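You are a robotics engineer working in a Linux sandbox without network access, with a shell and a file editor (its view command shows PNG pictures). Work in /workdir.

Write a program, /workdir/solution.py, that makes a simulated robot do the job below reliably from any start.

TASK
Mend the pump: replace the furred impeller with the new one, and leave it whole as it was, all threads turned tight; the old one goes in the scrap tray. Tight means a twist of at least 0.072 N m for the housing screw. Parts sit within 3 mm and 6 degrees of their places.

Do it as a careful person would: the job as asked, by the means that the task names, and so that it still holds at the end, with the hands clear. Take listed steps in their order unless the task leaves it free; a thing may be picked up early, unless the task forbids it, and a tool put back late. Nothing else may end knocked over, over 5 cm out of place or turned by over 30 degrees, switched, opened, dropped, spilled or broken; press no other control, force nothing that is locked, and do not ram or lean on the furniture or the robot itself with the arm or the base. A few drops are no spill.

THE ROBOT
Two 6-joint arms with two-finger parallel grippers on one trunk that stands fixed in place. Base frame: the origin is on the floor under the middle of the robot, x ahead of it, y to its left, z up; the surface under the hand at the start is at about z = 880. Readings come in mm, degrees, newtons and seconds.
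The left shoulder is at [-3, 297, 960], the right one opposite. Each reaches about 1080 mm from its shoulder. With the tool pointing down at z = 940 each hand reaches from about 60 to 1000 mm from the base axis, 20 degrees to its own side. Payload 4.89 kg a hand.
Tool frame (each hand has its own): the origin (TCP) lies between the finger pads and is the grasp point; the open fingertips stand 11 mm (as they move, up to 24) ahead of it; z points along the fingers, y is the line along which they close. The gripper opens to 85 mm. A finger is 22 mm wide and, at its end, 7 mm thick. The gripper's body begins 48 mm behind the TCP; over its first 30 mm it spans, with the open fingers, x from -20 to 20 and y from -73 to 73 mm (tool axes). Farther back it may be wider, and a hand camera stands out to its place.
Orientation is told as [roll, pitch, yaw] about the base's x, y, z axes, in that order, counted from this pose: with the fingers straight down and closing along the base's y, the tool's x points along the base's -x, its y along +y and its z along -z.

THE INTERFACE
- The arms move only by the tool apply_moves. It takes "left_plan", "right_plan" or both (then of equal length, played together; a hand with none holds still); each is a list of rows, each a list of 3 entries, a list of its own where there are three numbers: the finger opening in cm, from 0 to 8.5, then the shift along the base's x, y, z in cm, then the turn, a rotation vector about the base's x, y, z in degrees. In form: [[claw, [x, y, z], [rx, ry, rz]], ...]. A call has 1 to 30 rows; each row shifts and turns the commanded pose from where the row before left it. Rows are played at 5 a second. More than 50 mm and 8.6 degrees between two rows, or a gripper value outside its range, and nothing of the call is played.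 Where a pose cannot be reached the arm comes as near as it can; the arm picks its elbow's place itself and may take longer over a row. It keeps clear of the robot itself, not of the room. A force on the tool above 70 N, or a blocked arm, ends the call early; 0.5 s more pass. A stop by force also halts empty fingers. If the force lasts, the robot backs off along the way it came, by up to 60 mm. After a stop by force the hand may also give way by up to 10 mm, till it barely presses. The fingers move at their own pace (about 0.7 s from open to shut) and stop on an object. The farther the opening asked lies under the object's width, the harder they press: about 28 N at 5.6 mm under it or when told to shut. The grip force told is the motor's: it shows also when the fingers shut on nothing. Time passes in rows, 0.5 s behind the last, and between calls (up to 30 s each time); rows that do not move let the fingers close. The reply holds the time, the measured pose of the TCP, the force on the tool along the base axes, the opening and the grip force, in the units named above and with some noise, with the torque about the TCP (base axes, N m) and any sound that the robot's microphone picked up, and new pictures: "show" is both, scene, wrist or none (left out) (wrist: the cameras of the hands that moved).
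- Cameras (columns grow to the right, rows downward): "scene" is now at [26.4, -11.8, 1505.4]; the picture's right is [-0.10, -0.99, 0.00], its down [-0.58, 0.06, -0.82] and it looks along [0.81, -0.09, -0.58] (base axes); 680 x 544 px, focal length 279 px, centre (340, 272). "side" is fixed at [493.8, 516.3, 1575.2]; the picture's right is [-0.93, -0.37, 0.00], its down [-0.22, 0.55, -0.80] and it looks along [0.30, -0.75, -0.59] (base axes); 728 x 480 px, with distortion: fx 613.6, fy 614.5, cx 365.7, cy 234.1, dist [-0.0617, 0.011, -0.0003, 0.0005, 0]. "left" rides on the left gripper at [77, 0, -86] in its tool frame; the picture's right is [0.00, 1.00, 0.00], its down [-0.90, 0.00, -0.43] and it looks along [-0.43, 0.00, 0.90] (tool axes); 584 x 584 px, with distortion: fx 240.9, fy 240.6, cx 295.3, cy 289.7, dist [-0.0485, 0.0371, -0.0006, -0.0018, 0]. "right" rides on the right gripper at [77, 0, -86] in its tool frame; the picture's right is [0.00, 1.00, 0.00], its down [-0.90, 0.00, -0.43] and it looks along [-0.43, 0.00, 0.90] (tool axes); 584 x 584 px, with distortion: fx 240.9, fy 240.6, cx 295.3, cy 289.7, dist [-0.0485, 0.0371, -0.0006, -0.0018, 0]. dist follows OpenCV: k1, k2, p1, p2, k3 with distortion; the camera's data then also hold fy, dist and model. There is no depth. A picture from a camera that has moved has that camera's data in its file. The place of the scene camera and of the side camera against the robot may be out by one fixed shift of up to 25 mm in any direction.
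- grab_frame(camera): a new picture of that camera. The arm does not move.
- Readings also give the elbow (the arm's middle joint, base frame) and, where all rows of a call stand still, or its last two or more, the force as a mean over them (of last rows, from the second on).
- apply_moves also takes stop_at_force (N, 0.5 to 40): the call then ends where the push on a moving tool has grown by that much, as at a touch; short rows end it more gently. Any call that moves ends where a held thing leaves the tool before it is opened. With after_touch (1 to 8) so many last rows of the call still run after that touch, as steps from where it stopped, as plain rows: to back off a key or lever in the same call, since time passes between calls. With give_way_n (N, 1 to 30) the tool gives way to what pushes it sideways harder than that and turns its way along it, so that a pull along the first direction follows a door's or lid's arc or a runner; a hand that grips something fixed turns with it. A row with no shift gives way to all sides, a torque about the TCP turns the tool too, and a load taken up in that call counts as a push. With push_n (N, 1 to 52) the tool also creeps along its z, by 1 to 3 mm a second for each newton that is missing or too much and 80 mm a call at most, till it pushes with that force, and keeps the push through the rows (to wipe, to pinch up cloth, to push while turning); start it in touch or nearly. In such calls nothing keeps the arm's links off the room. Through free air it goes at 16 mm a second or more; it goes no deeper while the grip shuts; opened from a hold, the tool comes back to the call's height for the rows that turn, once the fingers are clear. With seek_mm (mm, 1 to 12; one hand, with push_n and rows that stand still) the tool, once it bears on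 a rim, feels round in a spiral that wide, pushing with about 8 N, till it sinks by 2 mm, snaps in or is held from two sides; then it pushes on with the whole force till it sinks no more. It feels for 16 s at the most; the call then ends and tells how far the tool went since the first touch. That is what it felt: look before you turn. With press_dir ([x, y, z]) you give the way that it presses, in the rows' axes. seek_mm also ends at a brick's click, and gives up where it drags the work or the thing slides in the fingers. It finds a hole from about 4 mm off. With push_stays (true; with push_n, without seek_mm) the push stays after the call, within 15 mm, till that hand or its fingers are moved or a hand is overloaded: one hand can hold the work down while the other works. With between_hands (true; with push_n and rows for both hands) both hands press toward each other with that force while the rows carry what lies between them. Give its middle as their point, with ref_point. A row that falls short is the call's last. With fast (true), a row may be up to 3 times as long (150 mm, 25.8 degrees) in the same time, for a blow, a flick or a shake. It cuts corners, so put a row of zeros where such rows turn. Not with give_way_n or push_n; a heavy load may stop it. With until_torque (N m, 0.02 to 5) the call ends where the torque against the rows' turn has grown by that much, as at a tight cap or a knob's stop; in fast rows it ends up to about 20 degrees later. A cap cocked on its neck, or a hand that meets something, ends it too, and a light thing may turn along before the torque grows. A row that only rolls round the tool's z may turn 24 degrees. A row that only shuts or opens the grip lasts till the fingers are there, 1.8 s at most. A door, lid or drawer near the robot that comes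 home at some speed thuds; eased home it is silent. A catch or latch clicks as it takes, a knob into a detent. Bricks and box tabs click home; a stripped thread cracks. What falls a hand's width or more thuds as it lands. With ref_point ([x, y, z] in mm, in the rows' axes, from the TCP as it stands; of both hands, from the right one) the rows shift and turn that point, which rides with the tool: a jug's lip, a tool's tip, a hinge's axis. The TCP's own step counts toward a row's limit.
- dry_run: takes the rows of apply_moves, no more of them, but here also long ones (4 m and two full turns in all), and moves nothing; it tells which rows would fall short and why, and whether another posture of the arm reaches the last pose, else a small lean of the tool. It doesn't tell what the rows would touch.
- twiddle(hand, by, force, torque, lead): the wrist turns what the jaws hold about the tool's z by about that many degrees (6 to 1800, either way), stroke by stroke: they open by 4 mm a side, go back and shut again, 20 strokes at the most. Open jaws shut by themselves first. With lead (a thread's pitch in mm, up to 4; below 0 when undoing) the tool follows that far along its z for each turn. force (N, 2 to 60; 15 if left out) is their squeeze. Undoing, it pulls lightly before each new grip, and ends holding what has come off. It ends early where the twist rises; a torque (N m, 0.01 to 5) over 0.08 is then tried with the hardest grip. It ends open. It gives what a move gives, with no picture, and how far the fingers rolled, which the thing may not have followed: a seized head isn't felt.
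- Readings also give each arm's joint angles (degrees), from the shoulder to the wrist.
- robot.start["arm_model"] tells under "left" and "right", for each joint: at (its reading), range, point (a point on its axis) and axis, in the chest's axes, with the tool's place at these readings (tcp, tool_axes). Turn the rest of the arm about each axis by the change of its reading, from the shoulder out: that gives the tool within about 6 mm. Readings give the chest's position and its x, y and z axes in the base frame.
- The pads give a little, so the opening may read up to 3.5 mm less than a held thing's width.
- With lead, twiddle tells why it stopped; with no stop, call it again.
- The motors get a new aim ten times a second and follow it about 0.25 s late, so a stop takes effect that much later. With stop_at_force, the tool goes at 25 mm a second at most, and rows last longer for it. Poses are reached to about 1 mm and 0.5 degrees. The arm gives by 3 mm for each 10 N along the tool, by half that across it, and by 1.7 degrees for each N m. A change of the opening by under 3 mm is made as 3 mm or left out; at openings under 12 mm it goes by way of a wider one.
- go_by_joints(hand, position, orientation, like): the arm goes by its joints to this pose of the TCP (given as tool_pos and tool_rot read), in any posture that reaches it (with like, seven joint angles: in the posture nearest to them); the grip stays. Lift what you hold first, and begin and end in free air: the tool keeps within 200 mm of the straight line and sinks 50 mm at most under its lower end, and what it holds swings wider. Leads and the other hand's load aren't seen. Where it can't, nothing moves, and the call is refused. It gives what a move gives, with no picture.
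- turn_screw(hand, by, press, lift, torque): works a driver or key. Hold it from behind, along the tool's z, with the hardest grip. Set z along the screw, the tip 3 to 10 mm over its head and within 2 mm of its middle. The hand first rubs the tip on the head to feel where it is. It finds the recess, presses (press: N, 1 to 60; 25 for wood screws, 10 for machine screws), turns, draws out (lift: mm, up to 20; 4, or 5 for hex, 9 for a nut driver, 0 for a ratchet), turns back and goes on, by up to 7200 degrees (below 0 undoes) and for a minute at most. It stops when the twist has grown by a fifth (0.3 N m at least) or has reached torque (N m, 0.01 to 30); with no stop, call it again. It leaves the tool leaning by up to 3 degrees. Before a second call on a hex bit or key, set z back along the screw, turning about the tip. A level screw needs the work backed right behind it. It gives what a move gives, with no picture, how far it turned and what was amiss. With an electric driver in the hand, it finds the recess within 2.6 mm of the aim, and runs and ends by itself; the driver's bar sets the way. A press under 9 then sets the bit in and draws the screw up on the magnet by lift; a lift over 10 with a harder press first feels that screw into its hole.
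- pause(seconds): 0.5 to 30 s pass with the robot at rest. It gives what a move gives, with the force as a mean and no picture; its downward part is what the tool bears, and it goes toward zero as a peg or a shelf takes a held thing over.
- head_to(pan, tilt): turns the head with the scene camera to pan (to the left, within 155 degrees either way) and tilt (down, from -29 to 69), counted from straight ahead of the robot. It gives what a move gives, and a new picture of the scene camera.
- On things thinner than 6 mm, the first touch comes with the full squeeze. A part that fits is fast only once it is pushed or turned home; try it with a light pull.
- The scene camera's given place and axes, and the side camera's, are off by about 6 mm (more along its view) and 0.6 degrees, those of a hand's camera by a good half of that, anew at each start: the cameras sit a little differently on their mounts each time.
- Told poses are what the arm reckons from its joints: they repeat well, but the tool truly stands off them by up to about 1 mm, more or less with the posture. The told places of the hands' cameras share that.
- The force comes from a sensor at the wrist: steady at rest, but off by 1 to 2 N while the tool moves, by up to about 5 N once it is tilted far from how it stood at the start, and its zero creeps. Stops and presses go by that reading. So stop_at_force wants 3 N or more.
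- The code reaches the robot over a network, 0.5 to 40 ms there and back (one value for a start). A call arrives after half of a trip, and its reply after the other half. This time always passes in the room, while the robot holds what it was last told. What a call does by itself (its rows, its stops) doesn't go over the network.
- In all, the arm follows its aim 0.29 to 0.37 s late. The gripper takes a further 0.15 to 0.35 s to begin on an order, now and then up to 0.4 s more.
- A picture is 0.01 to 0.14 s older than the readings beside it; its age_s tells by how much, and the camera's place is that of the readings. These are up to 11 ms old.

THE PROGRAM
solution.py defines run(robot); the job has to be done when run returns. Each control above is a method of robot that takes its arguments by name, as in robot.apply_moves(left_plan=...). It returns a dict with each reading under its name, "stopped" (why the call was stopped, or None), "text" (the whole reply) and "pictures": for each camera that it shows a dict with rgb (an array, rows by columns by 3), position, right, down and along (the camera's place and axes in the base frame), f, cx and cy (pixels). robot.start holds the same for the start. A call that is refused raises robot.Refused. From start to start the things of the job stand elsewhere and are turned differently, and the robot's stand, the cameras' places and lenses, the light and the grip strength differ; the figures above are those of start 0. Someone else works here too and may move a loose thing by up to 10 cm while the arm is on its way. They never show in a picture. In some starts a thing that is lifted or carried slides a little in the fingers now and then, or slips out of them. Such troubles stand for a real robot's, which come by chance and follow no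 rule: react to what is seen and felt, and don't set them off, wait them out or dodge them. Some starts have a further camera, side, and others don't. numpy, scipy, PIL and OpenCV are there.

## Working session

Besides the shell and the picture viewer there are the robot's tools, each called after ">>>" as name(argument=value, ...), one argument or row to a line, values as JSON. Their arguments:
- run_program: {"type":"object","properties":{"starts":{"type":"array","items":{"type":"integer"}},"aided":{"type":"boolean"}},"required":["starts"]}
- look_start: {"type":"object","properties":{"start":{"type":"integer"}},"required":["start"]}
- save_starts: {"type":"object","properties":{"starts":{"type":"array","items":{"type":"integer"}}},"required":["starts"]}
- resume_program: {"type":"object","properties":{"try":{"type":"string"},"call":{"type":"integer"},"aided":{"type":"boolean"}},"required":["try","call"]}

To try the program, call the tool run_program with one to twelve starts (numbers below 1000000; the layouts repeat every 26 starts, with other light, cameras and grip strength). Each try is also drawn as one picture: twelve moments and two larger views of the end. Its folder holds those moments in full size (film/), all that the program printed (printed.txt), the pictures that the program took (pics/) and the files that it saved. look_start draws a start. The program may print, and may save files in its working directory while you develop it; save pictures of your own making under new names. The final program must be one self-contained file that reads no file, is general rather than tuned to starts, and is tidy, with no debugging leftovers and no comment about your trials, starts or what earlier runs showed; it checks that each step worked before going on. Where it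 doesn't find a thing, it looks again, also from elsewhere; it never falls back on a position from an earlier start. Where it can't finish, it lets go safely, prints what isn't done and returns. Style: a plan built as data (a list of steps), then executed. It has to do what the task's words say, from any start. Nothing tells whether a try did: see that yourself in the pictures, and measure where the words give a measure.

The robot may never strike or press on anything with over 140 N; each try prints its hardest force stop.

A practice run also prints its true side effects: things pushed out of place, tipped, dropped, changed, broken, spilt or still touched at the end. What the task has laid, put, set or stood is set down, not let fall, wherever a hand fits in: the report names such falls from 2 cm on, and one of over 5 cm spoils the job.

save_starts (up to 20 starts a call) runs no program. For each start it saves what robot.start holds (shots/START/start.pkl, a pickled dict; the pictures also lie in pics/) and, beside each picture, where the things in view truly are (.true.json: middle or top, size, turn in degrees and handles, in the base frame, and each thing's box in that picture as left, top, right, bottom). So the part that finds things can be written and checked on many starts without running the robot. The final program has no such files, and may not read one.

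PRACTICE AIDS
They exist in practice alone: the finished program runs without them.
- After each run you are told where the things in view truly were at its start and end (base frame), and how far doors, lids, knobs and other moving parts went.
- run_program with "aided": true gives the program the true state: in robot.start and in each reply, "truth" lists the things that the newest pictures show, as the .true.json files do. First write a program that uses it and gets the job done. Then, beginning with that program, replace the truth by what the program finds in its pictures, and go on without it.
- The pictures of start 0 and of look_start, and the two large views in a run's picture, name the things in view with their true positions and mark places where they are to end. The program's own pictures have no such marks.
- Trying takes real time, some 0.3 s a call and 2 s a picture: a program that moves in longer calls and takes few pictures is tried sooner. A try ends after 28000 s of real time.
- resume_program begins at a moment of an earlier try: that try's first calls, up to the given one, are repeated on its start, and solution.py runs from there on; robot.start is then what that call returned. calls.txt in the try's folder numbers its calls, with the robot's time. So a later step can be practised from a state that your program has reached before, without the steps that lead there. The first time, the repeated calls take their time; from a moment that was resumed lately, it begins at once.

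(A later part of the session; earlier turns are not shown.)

```bash
cd /workdir && cat src/30_shapes.py src/40_motion.py
```

```text
# ---------------------------------------------------------------------------
# The things of the job. Each frame lies in the middle of the thing's underside
# (the board's: on its top, under the pump), with x away from the pump's outlet.
# ---------------------------------------------------------------------------

PIXEL_OFFSET = 0.5
TABLE_TOP = 880.0
BOARD_MIDDLE, BOARD_HALF, BOARD_THICK = vec(10, 0, 0), (85.0, 280.0), 10.0
PLATE_TOP = 66.0  # the motor's face, over the board
FLANGE_HALF, FLANGE_THICK = (50.0, 56.0), 5.0
BOWL_RADIUS, BOWL_TOP = 39.0, 58.7
INLET_RADIUS, INLET_BORE, INLET_TOP = 16.0, 11.8, 84.1
SCREWS = (vec(0, 48, 0), vec(0, -48, 0))
PINS = (vec(36, 44, 11.1), vec(36, -44, 11.1))
SHAFT_TOP = 21.5
TRAY_HALF, TRAY_FLOOR, TRAY_TOP = (60.0, 47.5), 4.0, 28.0

HOUSING = [(0, BOWL_RADIUS), (BOWL_TOP, BOWL_RADIUS), (BOWL_TOP + 0.1, INLET_RADIUS), (INLET_TOP, INLET_RADIUS)]
STRAINER = [(0, 30), (33, 30), (33.1, 8), (50, 8)]
IMPELLER = [(0, 25), (12, 25), (12.1, 8), (27, 8)]
TRAY = [(0, TRAY_HALF[1]), (TRAY_TOP, TRAY_HALF[1])]
PUMP = [(0, 75), (PLATE_TOP + 5, 75), (PLATE_TOP + BOWL_TOP, 42), (PLATE_TOP + INLET_TOP, 18)]

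# The driver's frame lies in its handle's end, with z toward the tip.
BUTT = [(0, 6), (1, 10), (3, 13.3), (6, 15.4), (16.3, 16.3)]
GRIP = [(16.3, 16.3), (54, 16.1), (66, 14.6), (77.5, 12.4)]
COLLAR = [(77.5, 12.4), (84, 12.1), (93, 13.2), (98, 12.4), (101, 9.4), (102, 5)]
SHAFT = [(102.1, 2.9), (189, 2.9)]
BIT = [(189, 2.8), (200, 2.7), (202.5, 2.0), (204.5, 0.8)]
DRIVER = BUTT + GRIP + COLLAR + SHAFT + BIT
TIP = vec(0, 0, 204.5)


def board_shape(eye):
    outline = rectangle(*BOARD_HALF, 0.0, WARM, gap=6.0)
    outline[:, :3] += BOARD_MIDDLE
    outline[faces_eye(outline, eye), 2] = -BOARD_THICK
    return unhidden(outline, eye, lambda points: within(PUMP, points))


def housing_shape(eye):
    flange = rectangle(*FLANGE_HALF, FLANGE_THICK, LIGHT)
    flange = flange[(flange[:, 0] > -49) | (np.abs(flange[:, 1]) > 18)]
    flange[faces_eye(flange, eye), 2] = 0.3
    samples = np.vstack([flange, circle(BOWL_TOP * Z, BOWL_RADIUS, count=72),
                         flanks(eye, [(FLANGE_THICK + 3, BOWL_RADIUS), (BOWL_TOP - 2, BOWL_RADIUS)], gap=5.0)])
    return np.vstack([unhidden(samples, eye, lambda points: within(HOUSING, points)),
                      circle(INLET_TOP * Z, INLET_BORE, -LIGHT)])


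def driver_shape(eye):
    rows = [flanks(eye, BUTT, RED, 1.0), flanks(eye, GRIP, -LIGHT), flanks(eye, COLLAR, RED, 1.0),
            flanks(eye, SHAFT, ANY, 4.0), flanks(eye, BIT, -LIGHT, 1.0)]
    for (z, radius), out, mix in ((GRIP[0], Z, RED), (GRIP[-1], -Z, RED), (BIT[0], -Z, -LIGHT)):
        ring = circle(z * Z, radius, mix, 36)
        ring = ring[np.sum(unit((eye - ring[:, :3]) * vec(1, 1, 0)) * ring[:, 6:9], axis=1) > 0.5]
        ring[:, 6:9] = out
        rows.append(ring)
    return unhidden(np.vstack(rows), eye, lambda points: within(DRIVER, points))


def handle_shape(eye):
    samples = driver_shape(eye)
    return samples[samples[:, 2] < SHAFT[0][0]]


def plate_shape(eye):
    outline = rectangle(*FLANGE_HALF, 0.0, BLUE)
    return np.vstack([outline[~faces_eye(outline, eye)]]
                     + [circle(screw, 2.8, -LIGHT, 12) for screw in SCREWS]
                     + [circle(pin, 2.3, LIGHT, 12) for pin in PINS])


def bare_plate_shape(eye):
    return np.vstack([plate_shape(eye), circle(SHAFT_TOP * Z, 3.1, LIGHT, 36)])


def strainer_shape(eye):
    rim = circle(31 * Z, 29.7, BLUE)
    rim[faces_eye(rim, eye), 2] = 3.0
    samples = np.vstack([rim, circle(30.5 * Z, 26.4, -BLUE), spokes(8, 12, 25, 2.35, 32.6, BLUE),
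                         flanks(eye, [(6, 29.7), (30, 29.7)], BLUE), flanks(eye, [(35, 8), (49, 8)], BLUE)])
    return unhidden(samples, eye, lambda points: within([(33, 8.5), (50, 8.5)], points))


def impeller_shape(eye, mix):
    samples = np.vstack([circle(3 * Z, 25.1, mix, 60), spokes(6, 11, 23.5, 1.3, 12, LIGHT)])
    return np.vstack([unhidden(samples, eye, lambda points: within([(0, 8.5), (27, 8.5)], points)),
                      circle(27 * Z, 8.1, LIGHT, 20), circle(27 * Z, 3.0, -LIGHT, 16)])


def tray_shape(eye):
    rim = rectangle(*TRAY_HALF, TRAY_TOP, RED, gap=4.0, corner=10.0)
    rim[faces_eye(rim, eye), 2] = 10.0
    return rim


def fingers_shape(eye):
    """The outline of the wide open fingers' pads, in the tool's frame."""
    rows = []
    for s in (-1, 1):
        rows += [line((8.5, s * 44.5, 11), (8.5, s * 48, 11), X, -LIGHT, 0.4),
                 line((5.5, s * 42.75, 11), (-5, s * 42.75, 11), -s * Y, -LIGHT, 1.0),
                 line((-10.3, s * 42.5, 4), (-10.3, s * 42.5, -23), -X, -LIGHT, 2.0),
                 line((9, s * 50.65, 9), (9, s * 50.65, 3), s * Y, -LIGHT, 1.0)]
    return np.vstack(rows)


class Thing:
    """Something to look for, which looks the same when turned by its fold."""

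    gap, spread = 4.0, vec(10, 10, 1, 0.2, 0.2, 10)
    slide, least_slide = vec(2, 0.5, 2, 0.3, 3, 0.5), 2.0  # how it may move in a grip, and what can be seen of that
    lying, middle = np.eye(3), vec(0, 0, 15)

    def __init__(self, name, shape, profile, fold, juts=()):
        self.name, self.shape, self.profile, self.fold = name, shape, profile, fold
        self.radius, self.height = max(radius for _, radius in profile), profile[-1][0]
        self.pose = None  # where it was last seen
        self.outline = np.vstack([circle(z * Z, radius) for z, radius in profile] + list(juts))[:, :3]

    def turns(self):
        return yaws(7.5, self.fold / 2)

    def fit(self, views, guess, spread):
        """Its pose near a guess, and the share of its edges that were found."""
        pose, share = fit_pose(views, self.shape, guess, spread)
        log('      fit', self.name, pose.p, round(pose.yaw, 1), round(pose.tilt, 1), 'share', share, 'colour', float(self.has_its_colour(views[-1], pose)))  #D
        return pose, share * self.has_its_colour(views[-1], pose)

    def has_its_colour(self, view, pose):
        return True

    def detect(self, view, place, span):
        """Its best fit in a picture, within the span round a place."""
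        guesses = scan(view, self.shape, Pose(place, self.lying), self.turns(), span, self.gap)[:5]
        return max((self.fit([view], guess, self.spread) for guess in guesses), key=lambda found: found[1])

    def hull(self):
        """Points round it, in the base frame."""
        return self.pose(self.outline)

    def fall(self, pose):
        """Reckon where it is after it has slipped out of a hand at that pose."""
        self.pose = Pose((*(pose(self.middle) - self.lying @ self.middle)[:2], TABLE_TOP + 5), self.lying)


class Part(Thing):
    """A part of the pump, which is gripped from above by its stem."""

    def __init__(self, name, shape, profile, fold, depth, **more):
        super().__init__(name, shape, profile, fold, **more)
        self.depth = depth  # how far it must rise to come free
        self.tips, self.width = profile[-2][0] + 2.5, 2 * profile[-1][1]  # of the fingers on its stem
        self.claw = self.width + 20


class SmallPart(Part):
    """A light round part, which may lie tilted over an edge."""

    gap, spread = 2.5, vec(10, 10, 1, 10, 10, 10)

    def turns(self):
        tilts = [np.eye(3)] + [turn(matrix @ X * 19) for matrix in yaws(45, 180)]
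        return [tilt @ matrix for tilt in tilts for matrix in yaws(15, self.fold / 2)]


class Impeller(SmallPart):
    """The furred impeller is brownish, the new one grey."""

    def __init__(self, name, mix, blueness):
        super().__init__(name, lambda eye: impeller_shape(eye, mix), IMPELLER, 60, 27)
        self.blueness = blueness

    def has_its_colour(self, view, pose):
        red, _, blue = view.colours_of(pose(circle(self.height * Z, 5.5, count=12)[:, :3])).mean(axis=0)
        return self.blueness[0] <= blue / (red + blue) <= self.blueness[1]


class Tray(Thing):
    def __init__(self):
        super().__init__("scrap tray", tray_shape, TRAY, 180, juts=[rectangle(*TRAY_HALF, TRAY_TOP)])

    def has_its_colour(self, view, pose):
        red, green, _ = view.colours_of(pose(rectangle(*np.subtract(TRAY_HALF, 8), TRAY_TOP)[:, :3])).T
        return np.mean(green < 0.6 * red) > 0.6


class Driver(Thing):
    """The screwdriver. After a fall it may lean on something, or stand in a screw."""

    spread, lying, middle = vec(10, 10, 10, 10, 10, 0), turn(X * 93.2), vec(0, 0, 80)
    slide, least_slide = vec(0, 0.5, 3, 0.5, 2, 0), 1.4
    # By how much the tip points down, and how high the handle's end is over the table.
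    attitudes = ((3, 22), (78, 283), (-17, 17), (86, 287), (68, 272), (25, 100), (0, 95), (-38, 17), (48, 170))

    def detect(self, view, place, span):
        best = (None, 0.0)
        for pitch, height in self.attitudes:
            start = Pose((*place[:2], TABLE_TOP + height), turn(X * (90 + pitch)))
            step = 9 / max(0.2, math.cos(math.radians(pitch)))
            for guess in scan(view, handle_shape, start, yaws(step, 180), span, 5.5)[:3]:
                guess = fit_pose([view], handle_shape, guess, self.spread, (8, 6, 4, 3))[0]
                best = max(best, self.fit([view], guess, self.spread), key=lambda found: found[1])
            if best[1] > 0.6:
                break
        return best

    def fall(self, pose):
        super().fall(pose)
        if pose.tilt > 160:
            self.pose = pose
# ---------------------------------------------------------------------------
# The arms
# ---------------------------------------------------------------------------

OPEN, SHUT = 85.0, 0.0
SWIFT, CARRY, SLOW = 45.0, 30.0, 8.0  # mm a row
STILL = (np.zeros(3), np.zeros(3))
LEAST_ELBOW = 13.0
LEAST_WIDTH = 11.0  # of anything that is held
FINGERTIPS = 23.0  # ahead of the TCP, when nearly shut


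def pointing(direction, yaw):
    """Tool axes: turned by yaw while pointing down, then swung to the direction."""
    return swing(-Z, direction) @ turn(Z * yaw) @ DOWN


def leaning(yaw, lean):
    """Tool axes that point down and, by lean, toward yaw; the fingers close level."""
    return turn(Z * yaw) @ turn(-Y * lean) @ DOWN


class Bumped(Trouble):
    """A hand has met something in what was taken for free air."""


class Arm:
    """The arm's joints, to tell beforehand what it reaches."""

    def __init__(self, model, chest):
        self.at = np.array(model["at"], float)
        self.limits = np.array(model["range"], float).T
        self.points = chest(model["point"])
        self.axes = np.array(model["axis"], float) @ chest.R.T
        self.tool = chest @ Pose(model["tcp"], np.array(model["tool_axes"], float).T)

    def solve(self, goal):
        """Joint angles for a pose of the tool, or None."""
        angles = self.at.copy()
        for _ in range(50):
            link, points, axes = Pose(), [], []
            for point, axis, change in zip(self.points, self.axes, angles - self.at):
                points.append(link(point))
                axes.append(link.R @ axis)
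                link = link @ Pose().turned(turn(axis * change), point)
            tool = link @ self.tool
            miss = np.r_[goal.p - tool.p, 300 * np.radians(rotvec(goal.R @ tool.R.T))]
            if norm(miss) < 0.3:
                return angles
            slopes = np.vstack([np.cross(axes, tool.p - points).T, 300 * np.array(axes).T])
            step = np.degrees(slopes.T @ np.linalg.solve(slopes @ slopes.T + 100 * np.eye(6), miss))
            angles += step * min(1.0, 20 / np.abs(step).max())
            angles[6] = wrap(angles[6])
            angles[:6] = np.clip(angles, *self.limits)[:6]
        return None

    def reaches(self, *goals):
        solutions = map(self.solve, goals)
        return all(angles is not None and angles[3] > LEAST_ELBOW for angles in solutions)

    def bearing(self, point):
        """The direction in which the arm reaches out to a point."""
        return heading(point - self.points[0])

    def drawn_in(self, pose):
        """The pose, shifted toward the shoulder as far as it takes to reach it."""
        inward = -turn(Z * self.bearing(pose.p)) @ X
        for distance in range(0, 400, 5):
            if self.reaches(pose.shifted(distance * inward)):
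                return pose.shifted(distance * inward)
        raise Trouble("a place is out of the arm's reach")


def gripper(readings, name):
    """The pose and the opening of a gripper."""
    axes = Rotation.from_euler("xyz", readings[f"{name}_tool_rot"], degrees=True).as_matrix() @ DOWN
    return Pose(readings[f"{name}_tool_pos"], axes), float(readings[f"{name}_opening"])


class Hand:
    """One gripper: what it is told, what it reads and what its camera sees."""

    def __init__(self, robot, name, readings):
        self.robot, self.name, self.readings = robot, name, readings
        chest = Pose(readings["chest position"], np.array(readings["chest axes"], float).T)
        self.arm = Arm(readings["arm_model"][name], chest)
        self.side = 1 if name == "left" else -1
        self.aim = self.pose
        self.claw = min(OPEN, self.opening)
        self.mount = np.zeros(6)  # how its camera sits off the told place
        self.load = self.held = None  # the thing that it holds, and that thing's pose in the tool's frame
        self.seen = None  # that pose as its own camera last saw it

    def read(self, what):
        return np.array(self.readings[f"{self.name}_{what}"], float)

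    @property
    def pose(self):
        return gripper(self.readings, self.name)[0]

    @property
    def opening(self):
        return gripper(self.readings, self.name)[1]

    @property
    def force(self):
        return self.read("wrist_force")

    @property
    def twist(self):
        """The torque against a roll about the tool's z axis."""
        return float(-self.read("wrist_torque") @ self.pose.R[:, 2])

    @property
    def wrist(self):
        return float(self.read("joint angles")[6])

    def yaw_of(self, pose):
        """The pose's yaw, counted so that the wrist gets there without passing its end."""
        bearing = self.arm.bearing(pose.p)
        return bearing + wrap(heading(-(swing(pose.R[:, 2], -Z) @ pose.R)[:, 0]) - bearing)

    def steps_to(self, start, goal, pace):
        """Rows (shift, turn) of a straight way."""
        yaws = self.yaw_of(start), self.yaw_of(goal)
        angle = math.hypot(angle_between(start.R[:, 2], goal.R[:, 2]), yaws[1] - yaws[0])
        count = max(1, math.ceil(norm(goal.p - start.p) / pace), math.ceil(angle / min(8.0, pace / 3)))
        while True:
            axes = [pointing(start.R[:, 2] * (1 - t) + goal.R[:, 2] * t, yaws[0] * (1 - t) + yaws[1] * t)
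                    for t in np.linspace(0, 1, count + 1)]
            turns = [rotvec(b @ a.T) for a, b in zip(axes, axes[1:])]
            if max(map(norm, turns)) < 8.5:
                return [((goal.p - start.p) / count, by) for by in turns]
            count += 1

    def plan(self, steps):
        return [[self.claw / 10, [float(v) for v in shift / 10], [float(v) for v in by]] for shift, by in steps]

    def follow(self, steps):
        for shift, by in steps:
            self.aim = Pose(self.aim.p + shift, turn(by) @ self.aim.R)

    def play(self, steps, **options):
        """Play rows; gives why they were stopped, or None."""
        for first in range(0, len(steps), 30):
            part = steps[first:first + 30]
            last = first + 30 >= len(steps)
            extra = {key: value for key, value in options.items() if last or key != "show"}
            self.readings.update(self.robot.apply_moves(**{f"{self.name}_plan": self.plan(part)}, **extra))
            self.follow(part)
            if self.readings["stopped"]:
                self.aim = self.pose
                log('   STOP', self.name, self.readings['t'], self.readings['stopped'][:150])  #D
            if self.load and (self.opening < LEAST_WIDTH or "left the tool" in str(self.readings["stopped"])):
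                lost, self.load = self.load, None
                lost.fall(self.pose @ self.held)
                raise Trouble(f"the {lost.name} has slipped out of the {self.name} hand")
            if self.readings["stopped"]:
                return self.readings["stopped"]
        return None

    def way(self, goals, pace):
        starts = (self.aim,) + tuple(goals)
        return [step for start, goal in zip(starts, goals) for step in self.steps_to(start, goal, pace)]

    def move(self, *goals, pace=SWIFT, claw=None, rest=0, **options):
        """Go through the poses in free air."""
        self.claw = self.claw if claw is None else claw
        stopped = self.play(self.way(goals, pace) + [STILL] * rest, **options)
        if stopped:
            raise Bumped(f"the {self.name} hand was stopped on its way: {stopped}")
        if norm(self.pose.p - self.aim.p) > 6:
            self.aim = self.pose
            raise Trouble(f"the {self.name} hand fell short of its goal")

    def settle(self, goal, pace=CARRY):
        """Go to a pose and take out what the arm is left off it."""
        self.move(goal, pace=pace, rest=2)
        for _ in range(2):
            if norm(self.pose.p - goal.p) < 0.4 and norm(rotvec(self.pose.R @ goal.R.T)) < 0.15:
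                break
            self.aim = self.pose
            self.move(goal, rest=2)
        self.aim = self.pose

    def feel(self, shift, force=5.0, pace=4.0):
        """Move till the tool meets something; tells whether it did."""
        start = self.aim
        if not self.play(self.way([start.shifted(shift)], pace), stop_at_force=force):
            return False
        self.aim = start.shifted(unit(shift) * ((self.pose.p - start.p) @ unit(shift)))
        return True

    def about(self, point, steps, **options):
        """Play rows that shift and turn a point that is fixed in the tool's frame."""
        goal = self.aim(point) + sum(shift for shift, _ in steps)
        stopped = self.play(steps, ref_point=[float(v) for v in self.aim.R @ point], **options)
        if not stopped:
            self.aim = self.aim.shifted(goal - self.aim(point))
        return stopped

    def take_up(self, thing, pose):
        self.load, self.held = thing, self.pose.inverse() @ pose

    def grip(self, width):
        """Shut the fingers on something about that wide."""
        self.claw = SHUT
        self.play([STILL])
        self.play([STILL])
        st(self, 'grip')  #D
        if abs(self.opening - width) > 4.0:
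            raise Trouble(f"the {self.name} hand has not got hold")

    def release(self, claw):
        self.load, self.claw = None, claw
        self.play([STILL])
        if self.opening < claw - 6:
            self.play([STILL] * 3)

    def look(self, *goals, pace=SWIFT, claw=None):
        """Go through the poses, come to rest and take a picture."""
        self.move(*goals, pace=pace, claw=claw, rest=2 if goals else 1, show="wrist")
        return self.view()

    def view(self):
        save(self)  #D
        return View(self.readings["pictures"][self.name], self.pose.p, self.mount,
                    [gripper(self.readings, name) for name in ("left", "right")])

    def sight_load(self, view, guess):
        """Fit the load in a picture of the hand's own camera; gives the share of its edges that were found."""
        pads = Pose(Z * 12)
        start = view.pose.inverse() @ self.pose

        def held(x):
            return pads.nudged(x) @ pads.inverse() @ guess

        shape = view.past_grippers(self.load.shape, self.pose @ guess)
        x, (share,) = fit([(view, shape, lambda x: start @ held(x))], self.load.slide, (6, 4, 3, 2, 1.5))
        self.seen = held(x)
        return share

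    def load_has_slid(self, view):
        """Compare a picture of the load with the one before, and follow the load if it has slid."""
        before = self.seen
        share = self.sight_load(view, before)
        ends = np.array([(0, 0, 0), (0, 0, self.load.height)])
        jump = max(map(norm, self.seen(ends) - before(ends)))
        log('      in hand', self.load.name, 'jump', jump, self.seen(ends)[1] - before(ends)[1], share)  #D
        if share < SEEN / 2:
            self.seen = before
            raise Trouble(f"the {self.load.name} has moved in the fingers")
        if jump > self.load.least_slide:
            self.held = self.seen @ before.inverse() @ self.held
        return jump > self.load.least_slide


def backed(pose, distance):
    return pose.shifted(-distance * pose.R[:, 2])


def sighting(target, distance, axes, pixel_down=-0.15):
    """The tool's pose from which its camera sees the target a little over the picture's middle."""
    way = axes @ CAMERA.R @ unit(vec(0, pixel_down, 1))
    return Pose(target - distance * way - axes @ CAMERA.p, axes)
```

```bash
cd /workdir && cat src/50_bench.py src/60_screws.py
```

```text
# ---------------------------------------------------------------------------
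# The bench: where things are, and ways between them
# ---------------------------------------------------------------------------

HEADROOM = 14.0
MARGINS = (8.0, 4.0, 0.0)  # round the hand: the widest that can be had is kept
FENCE = 150.0  # the hands keep before this line behind the pump
# Looks for a thing: how far round its last place to search, from how far, at what yaw, and how far aside.
SEARCHES = ((110, 230, 45, 0), (110, 230, -45, 0), (260, 400, 0, 0), (110, 230, 0, 0), (260, 400, 50, 0),
            (260, 400, -50, 0), (260, 400, 0, 250), (260, 400, 0, -250))


def fits_in(tool, width, claw, obstacles, margin):
    """Whether a hand at that pose keeps clear of the obstacles as it shuts from claw to width."""
    points = tool.inverse()(obstacles)
    near_camera = np.linalg.norm(points - CAMERA.p, axis=-1) < 26 + margin
    return not (in_gripper(points, claw, margin) | in_gripper(points, width, margin) | near_camera).any()


class Bench:
    """The main hand does the work; the helper passes the screwdriver and holds it meanwhile."""

    def __init__(self, robot):
        self.robot = robot
        self.readings = dict(robot.start)
        self.left, self.right = (Hand(robot, name, self.readings) for name in ("left", "right"))
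        self.main, self.helper = self.right, self.left
        self.board = self.pump = None
        self.overview = []  # pictures of the whole board
        self.headroom = HEADROOM
        self.housing = Part("housing", housing_shape, HOUSING, 360, 57,
                            juts=[rectangle(*FLANGE_HALF, 14.0), line((-68, 0, 35), (-39, 0, 35), Z)])
        self.strainer = SmallPart("strainer", strainer_shape, STRAINER, 45, 27)
        self.old = Impeller("furred impeller", ANY, (0.0, 0.41))
        self.new = Impeller("new impeller", LIGHT, (0.41, 0.6))
        self.tray = Tray()
        self.driver = Driver("screwdriver", driver_shape, DRIVER, 360)

    def other(self, hand):
        return self.left if hand is self.right else self.right

    def standing(self):
        things = (self.housing, self.strainer, self.old, self.new, self.tray, self.driver)
        return [thing for thing in things if thing.pose and thing not in (self.left.load, self.right.load)]

    def obstacles(self, but):
        """Points on the motor, on the things that stand about, and on the fence."""
        motor = [rectangle(*FLANGE_HALF, z, gap=6.0)[:, :3] for z in (0, -15, -30, -45)] + [np.array(PINS)]
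        fence = [line((FENCE, -300, z), (FENCE, 300, z), X, gap=15.0)[:, :3] for z in range(0, 200, 20)]
        points = [self.pump(np.vstack(motor)), self.board(np.vstack(fence))]
        points += [thing.hull() for thing in self.standing()
                   if thing is not but and (but is self.driver or norm((thing.pose.p - self.pump.p)[:2]) > 10)]
        return np.vstack(points)

    def clear_height(self, hand):
        """The height of the TCP at which the hand and the part in it pass over everything."""
        tops = [thing.hull()[:, 2].max() for thing in self.standing()]
        top = max(tops + [self.board.p[2] + PLATE_TOP + SHAFT_TOP])
        return top + self.headroom + FINGERTIPS + (hand.load.tips + 2 if isinstance(hand.load, Part) else 0)

    def way_over(self, hand, goal):
        """Poses that lead the hand up, across and down to a goal."""
        height = self.clear_height(hand)
        return [hand.arm.drawn_in(pose.shifted(Z * (height - pose.p[2])))
                for pose in (hand.aim, goal) if pose.p[2] < height - 1] + [goal]

    def park(self, hand):
        place = Pose((610, 370 * hand.side, 1170), DOWN)
        if norm(hand.aim.p - place.p) > 3:
            hand.move(*self.way_over(hand, place) if self.board else [place], pace=CARRY if hand.load else SWIFT)

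    def look_at(self, hand, target, distance, yaw):
        """A picture from above; yaw counts from the direction in which the arm reaches out."""
        lean = 30 if target[2] > self.pump.p[2] + INLET_TOP else 0
        pose = sighting(target, distance, leaning(hand.arm.bearing(target) + yaw, lean))
        pose.p[2] = max(pose.p[2], self.clear_height(hand))
        return hand.look(*self.way_over(hand, hand.arm.drawn_in(pose)), claw=None if hand.load else OPEN)

    def find_board(self):
        """Find the board roughly with the head's camera, and choose the main hand."""
        self.park(self.left)
        self.park(self.right)
        for pan, tilt in ((0, 40), (30, 40), (-30, 40), (0, 55), (0, 28)):
            view = View(self.robot.head_to(pan=pan, tilt=tilt)["pictures"]["scene"])
            ahead = view.pose.R[:, 2]
            middle = view.pose.p + ahead * (TABLE_TOP + BOARD_THICK - view.pose.p[2]) / ahead[2]
            guess = scan(view, board_shape, Pose(middle), yaws(4, 44), 400, 10.0)[0]
            board, share = fit_pose([view], board_shape, guess, vec(20, 20, 20, 1, 1, 5))
            log('board', board.p, board.yaw, share)  #D
            if share > 0.6:
                self.board = upright((*board.p[:2], middle[2]), board.yaw)
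                self.housing.pose = self.pump = self.board.shifted(Z * PLATE_TOP)
                self.main, self.helper = (self.right, self.left) if board.p[1] < 5 else (self.left, self.right)
                return
        raise Trouble("the pump's board is not in sight")

    def calibrate(self, hand):
        """Find how the hand's camera sits, from its own fingers, the board and the housing."""
        self.park(self.other(hand))
        hand.mount = np.zeros(6)
        views = [self.look_at(hand, self.board(Z * 60), 340, 0)]
        guess = scan(views[0], board_shape, self.board, yaws(1.5, 7), 80, 4.0)[0]
        views += [self.look_at(hand, guess(Z * 60), 260, yaw * hand.side) for yaw in (-60, 60)]
        terms = []
        for view in views:
            def board_seen(x, view=view):
                return view.told.nudged(x[:6]).inverse() @ guess.nudged(x[6:12])
            terms += [(view, board_shape, board_seen),
                      (view, housing_shape, lambda x, seen=board_seen: seen(x) @ Pose(Z * PLATE_TOP).nudged(x[12:])),
                      (view, fingers_shape, lambda x: CAMERA.nudged(x[:6]).inverse())]
        x, shares = fit(terms, [4, 4, 4, 0.4, 0.4, 0.4, 10, 10, 10, 0.1, 0.1, 5, 2, 2, 0, 0, 0, 2],
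                        (16, 12, 9, 7, 5, 4, 3, 2, 1.5, 1.5))
        log('calib', hand.name, guess.p - self.board.p, x, np.array(shares))  #D
        board = guess.nudged(x[6:12])
        self.board = upright(board.p, board.yaw)
        if np.reshape(shares, (3, 3)).mean(axis=0).min() < SEEN:
            raise Trouble(f"the {hand.name} camera does not see the pump on its board")
        hand.mount = x[:6]
        self.housing.pose = self.pump = self.board @ Pose(Z * PLATE_TOP).nudged(x[12:])
        self.overview = views
        for view in views:
            view.pose = view.told.nudged(hand.mount)

    def note_places(self):
        """Find the loose things in the pictures of the whole board; a closer look follows before each is used."""
        self.strainer.pose = self.old.pose = self.pump
        for thing, side in ((self.new, -1), (self.driver, -1), (self.tray, 1)):
            place = self.board(vec(-10, 150 * side, 0))
            pose, share = max((thing.detect(view, place, 130) for view in self.overview), key=lambda found: found[1])
            thing.pose = pose if share >= SEEN else Pose(place, thing.lying)
            log('noted', thing.name, pose.p - self.board.p, pose.yaw, share)  #D

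    def locate(self, thing, hand):
        """Find a thing, first where it was and then farther afield; gives a picture with it near the middle."""
        for span, distance, yaw, aside in SEARCHES:
            for _ in range(2):
                place, target = thing.pose.p, thing.pose(thing.middle)
                if span > 200:
                    place = target = self.board(vec(-50, target[1] - self.board.p[1] + aside, -BOARD_THICK / 2))
                view = self.look_at(hand, target, distance, yaw * -hand.side)
                pose, share = thing.fit([view], thing.pose, thing.spread)
                if share < 0.65:
                    pose, share = thing.detect(view, place, span)
                if share < SEEN and isinstance(thing, Part):
                    pose, share = thing.detect(view, self.pump.p, 50)
                if share < SEEN:
                    break
                thing.pose = pose
                if distance < 300 and norm(pose(thing.middle) - target) < 30:
                    return view
                span, distance = SEARCHES[0][:2]
        raise Trouble(f"the {thing.name} is not to be found")

    def confirm(self, thing, views):
        """Fix a thing's pose from pictures taken from different sides."""
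        pose, share = thing.fit(views, thing.pose, np.where(thing.spread > 0, 6.0, 0))
        if share < 0.8 * SEEN:
            raise Trouble(f"the {thing.name} is no longer where it was seen")
        floors = self.board.p[2] + vec(-BOARD_THICK, 0, PLATE_TOP)
        floor = floors[np.argmin(np.abs(floors - pose.p[2]))]
        if pose.tilt < 3 and abs(floor - pose.p[2]) < 2:
            pose, _ = thing.fit(views, upright((*pose.p[:2], floor), pose.yaw), LEVEL)
        thing.pose = pose

    def free_place(self, part):
        """A bare spot for a part on the table before the board."""
        hand, front = self.main, BOARD_MIDDLE[0] - BOARD_HALF[0]
        half = np.array(FLANGE_HALF if part is self.housing else (part.radius + 8,) * 2) + 5
        wanted = vec(front - half[0] - 10, 0 if part is self.housing else 130, -BOARD_THICK)
        grid = np.stack(np.broadcast_arrays(np.arange(front - 200, front, 2.0)[:, None],
                                            np.arange(-270, 270, 2.0)[None, :], -BOARD_THICK), -1)
        target = self.board(wanted)
        for yaw in (0, 30, -30):
            view = self.look_at(hand, target, 380, self.board.yaw - hand.arm.bearing(target) + yaw)
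            pixels = view.pixels(self.board(grid))
            picture = np.log(np.maximum(view.colours(pixels), 0) + 20)
            rough = cv2.morphologyEx(picture, cv2.MORPH_GRADIENT, np.ones((3, 3))).max(axis=2) > 0.16
            off = picture - np.median(picture[-40:].reshape(-1, 3), axis=0)
            bare = ~rough & (np.abs(off.mean(axis=2)) < 0.6) & (np.ptp(off, axis=2) < 0.2) & view.inside(pixels)
            room = cv2.erode(bare.astype(np.uint8), np.ones(np.ceil(half).astype(int)), borderValue=0) > 0
            cv2.imwrite(f'free{_n[0]}.png', np.vstack([view.colours(pixels)[..., ::-1], np.dstack([bare * 255, room * 255, rough * 255])]))  #D
            spots = grid[room]
            if len(spots):
                spot = spots[np.argmin(np.linalg.norm(spots - wanted, axis=1))]
                log('place', part.name, spot)  #D
                return upright(self.board(spot), self.pump.yaw)
        raise Trouble(f"there is no free place for the {part.name}")


# ---------------------------------------------------------------------------
# The screwdriver and the screws
# ---------------------------------------------------------------------------

ON_COLLAR, ON_GRIP, FROM_BEHIND = 86.0, 42.0, 40.0  # where along the driver it is gripped
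WIDTHS = {ON_COLLAR: 27.0, ON_GRIP: 31.5, FROM_BEHIND: 31.0}
ROUND_HANDLE = 46.0  # the opening that passes round the handle
LEFT_ROLL = -60.0  # of the left hand's grip against the right one's, when the driver passes between them
OVER_SCREW = 21.0  # heights of the tip over the motor's face
FREE_SCREW, TIGHT_SCREW = 12.0, 6.8
STROKE, PRESS, LIFT = 280.0, 3.3, 6.3
MOST_STROKES = 24
TIGHT = 0.14  # N m


def driver_grip(driver, along, like, depth=6.0):
    """The tool's pose on the driver, near the axes like: from behind, or across it with the camera toward the tip."""
    if along == FROM_BEHIND:
        return Pose(driver(Z * along), swing(like[:, 2], driver.R[:, 2]) @ like)
    return backed(Pose(driver(Z * along), swing(like[:, 0], driver.R[:, 2]) @ like), depth)


def across(direction, like):
    """Tool axes with x along the direction, and z as near to like as that leaves it."""
    y = unit(np.cross(like, direction))
    return np.array([direction, y, np.cross(direction, y)]).T


class Screwing(Bench):
    def __init__(self, robot):
        super().__init__(robot)
        self.along = None  # where the driver is gripped now
        self.driver_home = None

    @property
    def holder(self):
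        return next((hand for hand in (self.left, self.right) if hand.load is self.driver), None)

    def nearer_hand(self, point):
        return self.right if point[1] < 60 else self.left

    def grip_for_pick(self, hand):
        """Where along it and at what pose the hand can grip the loose driver; None if it cannot."""
        driver, along = self.driver.pose, ON_GRIP if hand is self.main else ON_COLLAR
        obstacles, axis = self.obstacles(self.driver), driver.R[:, 2]
        best = across(axis, -Z if axis[2] > -0.7 else turn(Z * hand.arm.bearing(driver.p)) @ X)
        for margin, roll in product(MARGINS, sorted(range(-60, 61, 15), key=abs)):
            tool = driver_grip(driver, along, turn(axis * roll) @ best, 12.5)
            if tool.R[2, 2] < 0.15 and fits_in(tool, WIDTHS[along], ROUND_HANDLE, obstacles, margin) \
                    and hand.arm.reaches(tool, tool.shifted(Z * 20), backed(tool, 30)):
                return along, tool
        return None

    def pick_driver(self):
        hand = self.nearer_hand(self.driver.pose(self.driver.middle))
        self.park(self.other(hand))
        far = self.locate(self.driver, hand)
        if not self.grip_for_pick(hand):
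            self.park(hand)
            hand = self.other(hand)
        if not self.grip_for_pick(hand):
            raise Trouble("no hand can get at the screwdriver")
        along, tool = self.grip_for_pick(hand)
        near = hand.look(*self.way_over(hand, hand.arm.drawn_in(backed(tool, 80))), claw=ROUND_HANDLE)
        self.confirm(self.driver, [far, near])
        tr(self.readings, 'screwdriver')  #D
        self.driver_home = self.driver_home or self.driver.pose
        tool = driver_grip(self.driver.pose, along, tool.R, 12.5)
        hand.settle(backed(tool, 40))
        if hand.feel(tool.p - hand.aim.p, 8) and norm(hand.pose.p - tool.p) > 6:
            raise Trouble("the fingers met something on their way to the screwdriver")
        hand.grip(WIDTHS[along])
        hand.take_up(self.driver, self.driver.pose)
        self.along = along
        hand.move(hand.aim.shifted(Z * 20), pace=SLOW)
        rise = self.pump.p[2] + INLET_TOP + 40 - min(hand.aim(hand.held(end))[2] for end in (0 * TIP, TIP))
        hand.move(hand.arm.drawn_in(hand.aim.shifted(Z * rise)), pace=CARRY)

    def measure_driver(self):
        """Look at the held driver with both hands' cameras."""
        hand = self.holder
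        views = [hand.look(), self.other(hand).look()]
        slide = Z if self.along == FROM_BEHIND else X
        best = (None, 0.0)
        for shift, pivot in sorted(((shift, pivot) for shift in range(-16, 17, 8) for pivot in range(-25, 26, 5)),
                                   key=lambda change: math.hypot(*change)):
            guess = hand.pose @ Pose(Z * 12).nudged(np.r_[shift * slide, pivot * Y]) @ Pose(-Z * 12) @ hand.held
            best = max(best, fit_pose(views, driver_shape, guess, vec(4, 4, 4, 3, 3, 0), (8, 6, 4, 3, 2, 1.5)),
                       key=lambda found: found[1])
            if best[1] > SEEN:
                break
        if best[1] < 0.7 * SEEN:
            raise Trouble("the screwdriver is not to be made out in the hand")
        before = hand.held  #D
        hand.take_up(self.driver, best[0])
        log('held', hand.name, hand.held.p, hand.held(TIP), 'moved', hand.held(TIP) - before(TIP), best[1])  #D
        if self.along == FROM_BEHIND:
            hand.sight_load(views[0], hand.held)

    def show_driver(self, along):
        """Hold the driver out to the other hand and measure it; gives that hand's pose to grip it there."""
        giver, taker = self.holder, self.other(self.holder)
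        if FROM_BEHIND in (along, self.along):
            crossing = giver if along == FROM_BEHIND else taker
            axes = {crossing: pointing(unit(vec(0, -crossing.side, -1)), -90 * crossing.side),
                    self.other(crossing): pointing(unit(vec(0, crossing.side, -1)), 0)}
        else:
            axes = {hand: turn(X * -60 * hand.side) @ DOWN for hand in (giver, taker)}
        place = vec(self.pump.p[0] - 140, 0, self.pump.p[2] + 145)
        giving = Pose(place - axes[giver] @ giver.held(Z * ON_COLLAR), axes[giver])
        if angle_between(giver.aim.R[:, 2], giving.R[:, 2]) > 10 or norm(giver.aim.p - giving.p) > 30:
            self.park(taker)
        giver.move(giving, pace=CARRY)
        waiting = backed(driver_grip(giving @ giver.held, along, axes[taker]), 95 if along == FROM_BEHIND else 75)
        if along == FROM_BEHIND:
            waiting = waiting.turned(turn(waiting.R[:, 1] * -30), place)
        taker.move(backed(waiting, 75), waiting, claw=54, rest=1)
        self.measure_driver()
        return driver_grip(giver.pose @ giver.held, along, axes[taker])

    def hand_over(self, along):
        """The other hand takes the driver. A hand behind it rolls, so that it grips the handle's two flats
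        and so that the driver comes back to the board the same way up."""
        giver, taker = self.holder, self.other(self.holder)
        goal = self.show_driver(along)
        driver = giver.pose @ giver.held
        closing = heading(driver.R.T @ goal.R[:, 1])
        if along == FROM_BEHIND:
            goal = goal.turned(turn(driver.R[:, 2] * wrap(90 - closing, 180)), driver.p)
        elif self.along == FROM_BEHIND:
            roll = wrap(closing - (0 if taker is self.right else LEFT_ROLL), 180)
            giver.move(giver.aim.turned(turn(driver.R[:, 2] * roll), driver.p), rest=2)
        log('closing', closing)  #D
        taker.settle(backed(goal, 60))
        if taker.feel(goal.p - taker.aim.p, 8, SLOW):
            raise Trouble("the hand met something on its way to the screwdriver")
        taker.grip(WIDTHS[along])
        driver, retreat = giver.pose @ giver.held, 95 if self.along == FROM_BEHIND else 75
        giver.release(54)
        taker.take_up(self.driver, driver)
        self.along = along
        giver.move(backed(giver.aim, retreat), pace=15)
        giver.move(backed(giver.aim, 70))

    def ready_driver(self):
        """Get the driver straight into the main hand, from behind, and measure where its tip is."""
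        if not self.holder:
            self.pick_driver()
        for _ in range(3):
            if self.along == FROM_BEHIND:
                self.show_driver(ON_COLLAR)
                if self.driver_is_straight(3.0):
                    self.helper.move(backed(self.helper.aim, 70))
                    return self.park(self.helper)
            if self.holder is self.main:
                self.hand_over(ON_COLLAR)
            self.hand_over(FROM_BEHIND)
        raise Trouble("the screwdriver does not sit straight in the hand")

    def driver_is_straight(self, margin):
        off = self.main.held(TIP) - TIP + Z * FROM_BEHIND
        return norm(off[:2]) < margin and abs(off[2]) < 1.3 * margin

    def stow_driver(self):
        """Free the main hand."""
        if self.holder is self.main:
            self.hand_over(ON_COLLAR)
        self.park(self.helper)

    def return_driver(self):
        if not self.holder:
            self.pick_driver()
        if self.along == FROM_BEHIND:
            self.hand_over(ON_COLLAR)
        if self.holder is self.left:
            self.hand_over(ON_GRIP if self.along == ON_COLLAR else ON_COLLAR)
        hand = self.right
        self.park(self.left)
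        home = self.driver_home
        roll = heading(home.R.T @ -Z) - heading(hand.held.R[2])
        down = home.nudged(vec(0, 0, 0, 0, 0, roll)) @ hand.held.inverse()
        log('roll', roll)  #D
        hand.move(hand.arm.drawn_in(down.shifted(vec(0, -30, 210))), hand.arm.drawn_in(down.shifted(Z * 70)),
                  down.shifted(Z * 20), pace=CARRY)
        if not hand.feel(-Z * 32, 4, 2.5):
            raise Trouble("the screwdriver has not met the board")
        self.driver.pose = hand.pose @ hand.held
        hand.release(ROUND_HANDLE)
        hand.move(backed(hand.aim, 45), pace=SLOW)
        self.locate(self.driver, hand)
        if any(norm(self.driver.pose(end) - home(end)) > 25 for end in (0 * TIP, TIP)):
            raise Trouble("the screwdriver has not stayed in its place")

    def driver_over(self, screw, height):
        """The main hand's pose that has the tip that high over a screw's seat, as upright as the arm reaches."""
        hand, tip = self.main, self.pump(screw + Z * height)
        for lean in np.arange(0, 12, 0.25):
            axes = pointing(leaning(hand.arm.bearing(tip), lean)[:, 2], 0)
            pose = Pose(tip - axes @ hand.held(TIP), axes)
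            if hand.arm.reaches(pose):
                return pose
        raise Trouble("the screw is out of reach")

    def way_to_screw(self, screw):
        """Poses that lead the driver past the housing's bowl to a screw."""
        over, side = self.driver_over(screw, OVER_SCREW), self.pump.R @ unit(screw)
        return [self.main.arm.drawn_in(over.shifted(shift))
                for shift in (vec(-110, 0, 85) + 25 * side, vec(-45, 0, 30) + 20 * side, 8 * side)] + [over]

    def tip(self):
        """The driver's tip in the pump's frame."""
        return self.pump.inverse()(self.main.pose(self.main.held(TIP)))

    def at_tip(self, steps, **options):
        return self.main.about(self.main.held(TIP), steps, **options)

    def tip_to(self, height):
        """Rows that take the aim for the tip to that height."""
        rise = self.pump.p[2] + height - self.main.aim(self.main.held(TIP))[2]
        return [(Z * rise / 2, np.zeros(3))] * 2 + [STILL]

    def rolls(self, angle, most=23.5):
        """Rows that roll the driver. Round a tip that is off the tool's axis they must be shorter."""
        most = min(most, math.degrees(1.8 / max(1.0, norm(self.main.held(TIP)[:2]))))
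        count = max(1, math.ceil(abs(angle) / most))
        return [(np.zeros(3), self.main.aim.R[:, 2] * angle / count)] * count

    def watch(self, view):
        """Follow the pump as it shifts in its frame; tells whether the driver has slid in the grip."""
        slid = self.main.load_has_slid(view)
        pump, share = fit_pose([view], housing_shape, self.pump, vec(1, 1, 0, 0, 0, 0.5))
        log('      pump', pump.p - self.pump.p, pump.yaw, share, 'tip', self.main.held(TIP))  #D
        if share > SEEN:
            self.housing.pose = self.pump = pump
        if not self.driver_is_straight(6.0):
            raise Trouble("the screwdriver has slid too far in the grip")
        return slid

    def wind_back(self, screw, way, lift=LIFT):
        """Lift the tip, roll back to where a stroke begins and centre the tip; tells whether the driver has slid."""
        hand = self.main
        self.at_tip(self.tip_to(self.tip()[2] + lift) + self.rolls(hand.side * hand.wrist - way * STROKE / 2)
                    + [STILL] * 2, show="wrist")
        slid = self.watch(hand.view())
        for _ in range(3):
            miss = self.pump.R @ (screw - self.tip()) * vec(1, 1, 0)
            if norm(miss) < 0.6:
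                break
            self.at_tip([(miss, np.zeros(3))] + [STILL] * 2)
        return slid

    def touch_screw(self):
        """Feel for the screw; gives the height of the recess in its head."""
        if not self.main.feel(-Z * (self.tip()[2] - 2), 3.5, pace=2.0):
            raise Trouble("the screwdriver's tip has not met the screw")
        log('contact', self.tip())  #D
        return self.tip()[2] - 1.2

    def stroke(self, screw, height, rows, **options):
        """Press the tip into the screw and roll. Gives the recess's new height (None if the tip
        is not in it), and whether a torque has ended the stroke."""
        hand = self.main
        zero = hand.force[2]
        height = height or self.touch_screw()
        self.at_tip(self.tip_to(height - PRESS))
        stopped = self.at_tip(rows + [STILL], **options)
        log('  stroke', self.readings['t'], self.tip() - screw, hand.force, hand.twist, hand.opening)  #D
        seated = norm((self.tip() - screw)[:2]) < 3 and (stopped or hand.force[2] - zero > 2.5)
        return self.tip()[2] if seated else None, stopped

    @contextmanager
    def at_screw(self, screw, way):
        """Bring the driver over a screw, and take it away afterwards."""
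        hand = self.main
        self.ready_driver()
        try:
            self.watch(hand.look(*self.way_to_screw(screw), pace=20))
            self.wind_back(screw, way, 0.0)
            yield
        finally:
            if hand.load:
                self.at_tip(self.tip_to(OVER_SCREW) + self.rolls(hand.yaw_of(hand.aim)) + [STILL])
                hand.aim = hand.pose
                hand.move(*self.way_to_screw(screw)[::-1], pace=20)
            tr(self.robot.grab_frame(camera='scene'), 'housing screw')  #D

    def undo(self, screw):
        """Turn a screw out till it rises no more; it stays standing in the housing's flange."""
        heights, height = [], None
        with self.at_screw(screw, -1):
            for _ in range(MOST_STROKES):
                height, _ = self.stroke(screw, height, self.rolls(-STROKE))
                height = None if self.wind_back(screw, -1) else height
                heights += [height] if height else []
                if len(heights) > 3 and heights[-1] - heights[-4] < 0.75:
                    log('heights', np.array(heights))  #D
                    if heights[-1] > FREE_SCREW - 1.5:
                        return
                    break
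            raise Trouble("the screw does not come up")

    def is_tight(self, height, zero):
        """Turn on in small steps and feel whether the screw resists enough."""
        self.at_tip(self.tip_to(height - PRESS))
        for _ in range(10):
            self.at_tip(self.rolls(4) + [STILL] * 3)
            log('   twist', self.main.twist - zero, self.tip(), self.main.force, self.main.opening)  #D
            if self.main.twist - zero > TIGHT:
                return True
        return False

    def tighten(self, screw):
        height = None
        with self.at_screw(screw, 1):
            for _ in range(MOST_STROKES):
                zero = self.main.twist
                rows = self.rolls(STROKE, 23.5 if height and height > TIGHT_SCREW + 2 else 10)
                height, stopped = self.stroke(screw, height, rows, until_torque=0.07)
                if height and stopped and self.is_tight(height, zero):
                    height = self.tip()[2]
                    if not self.wind_back(screw, 1):
                        if height > TIGHT_SCREW + 2:
                            raise Trouble("the screw jams before it is home")
                        return
                    height = None
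                elif self.wind_back(screw, 1):
                    height = None
            raise Trouble("the screw does not come tight")
```

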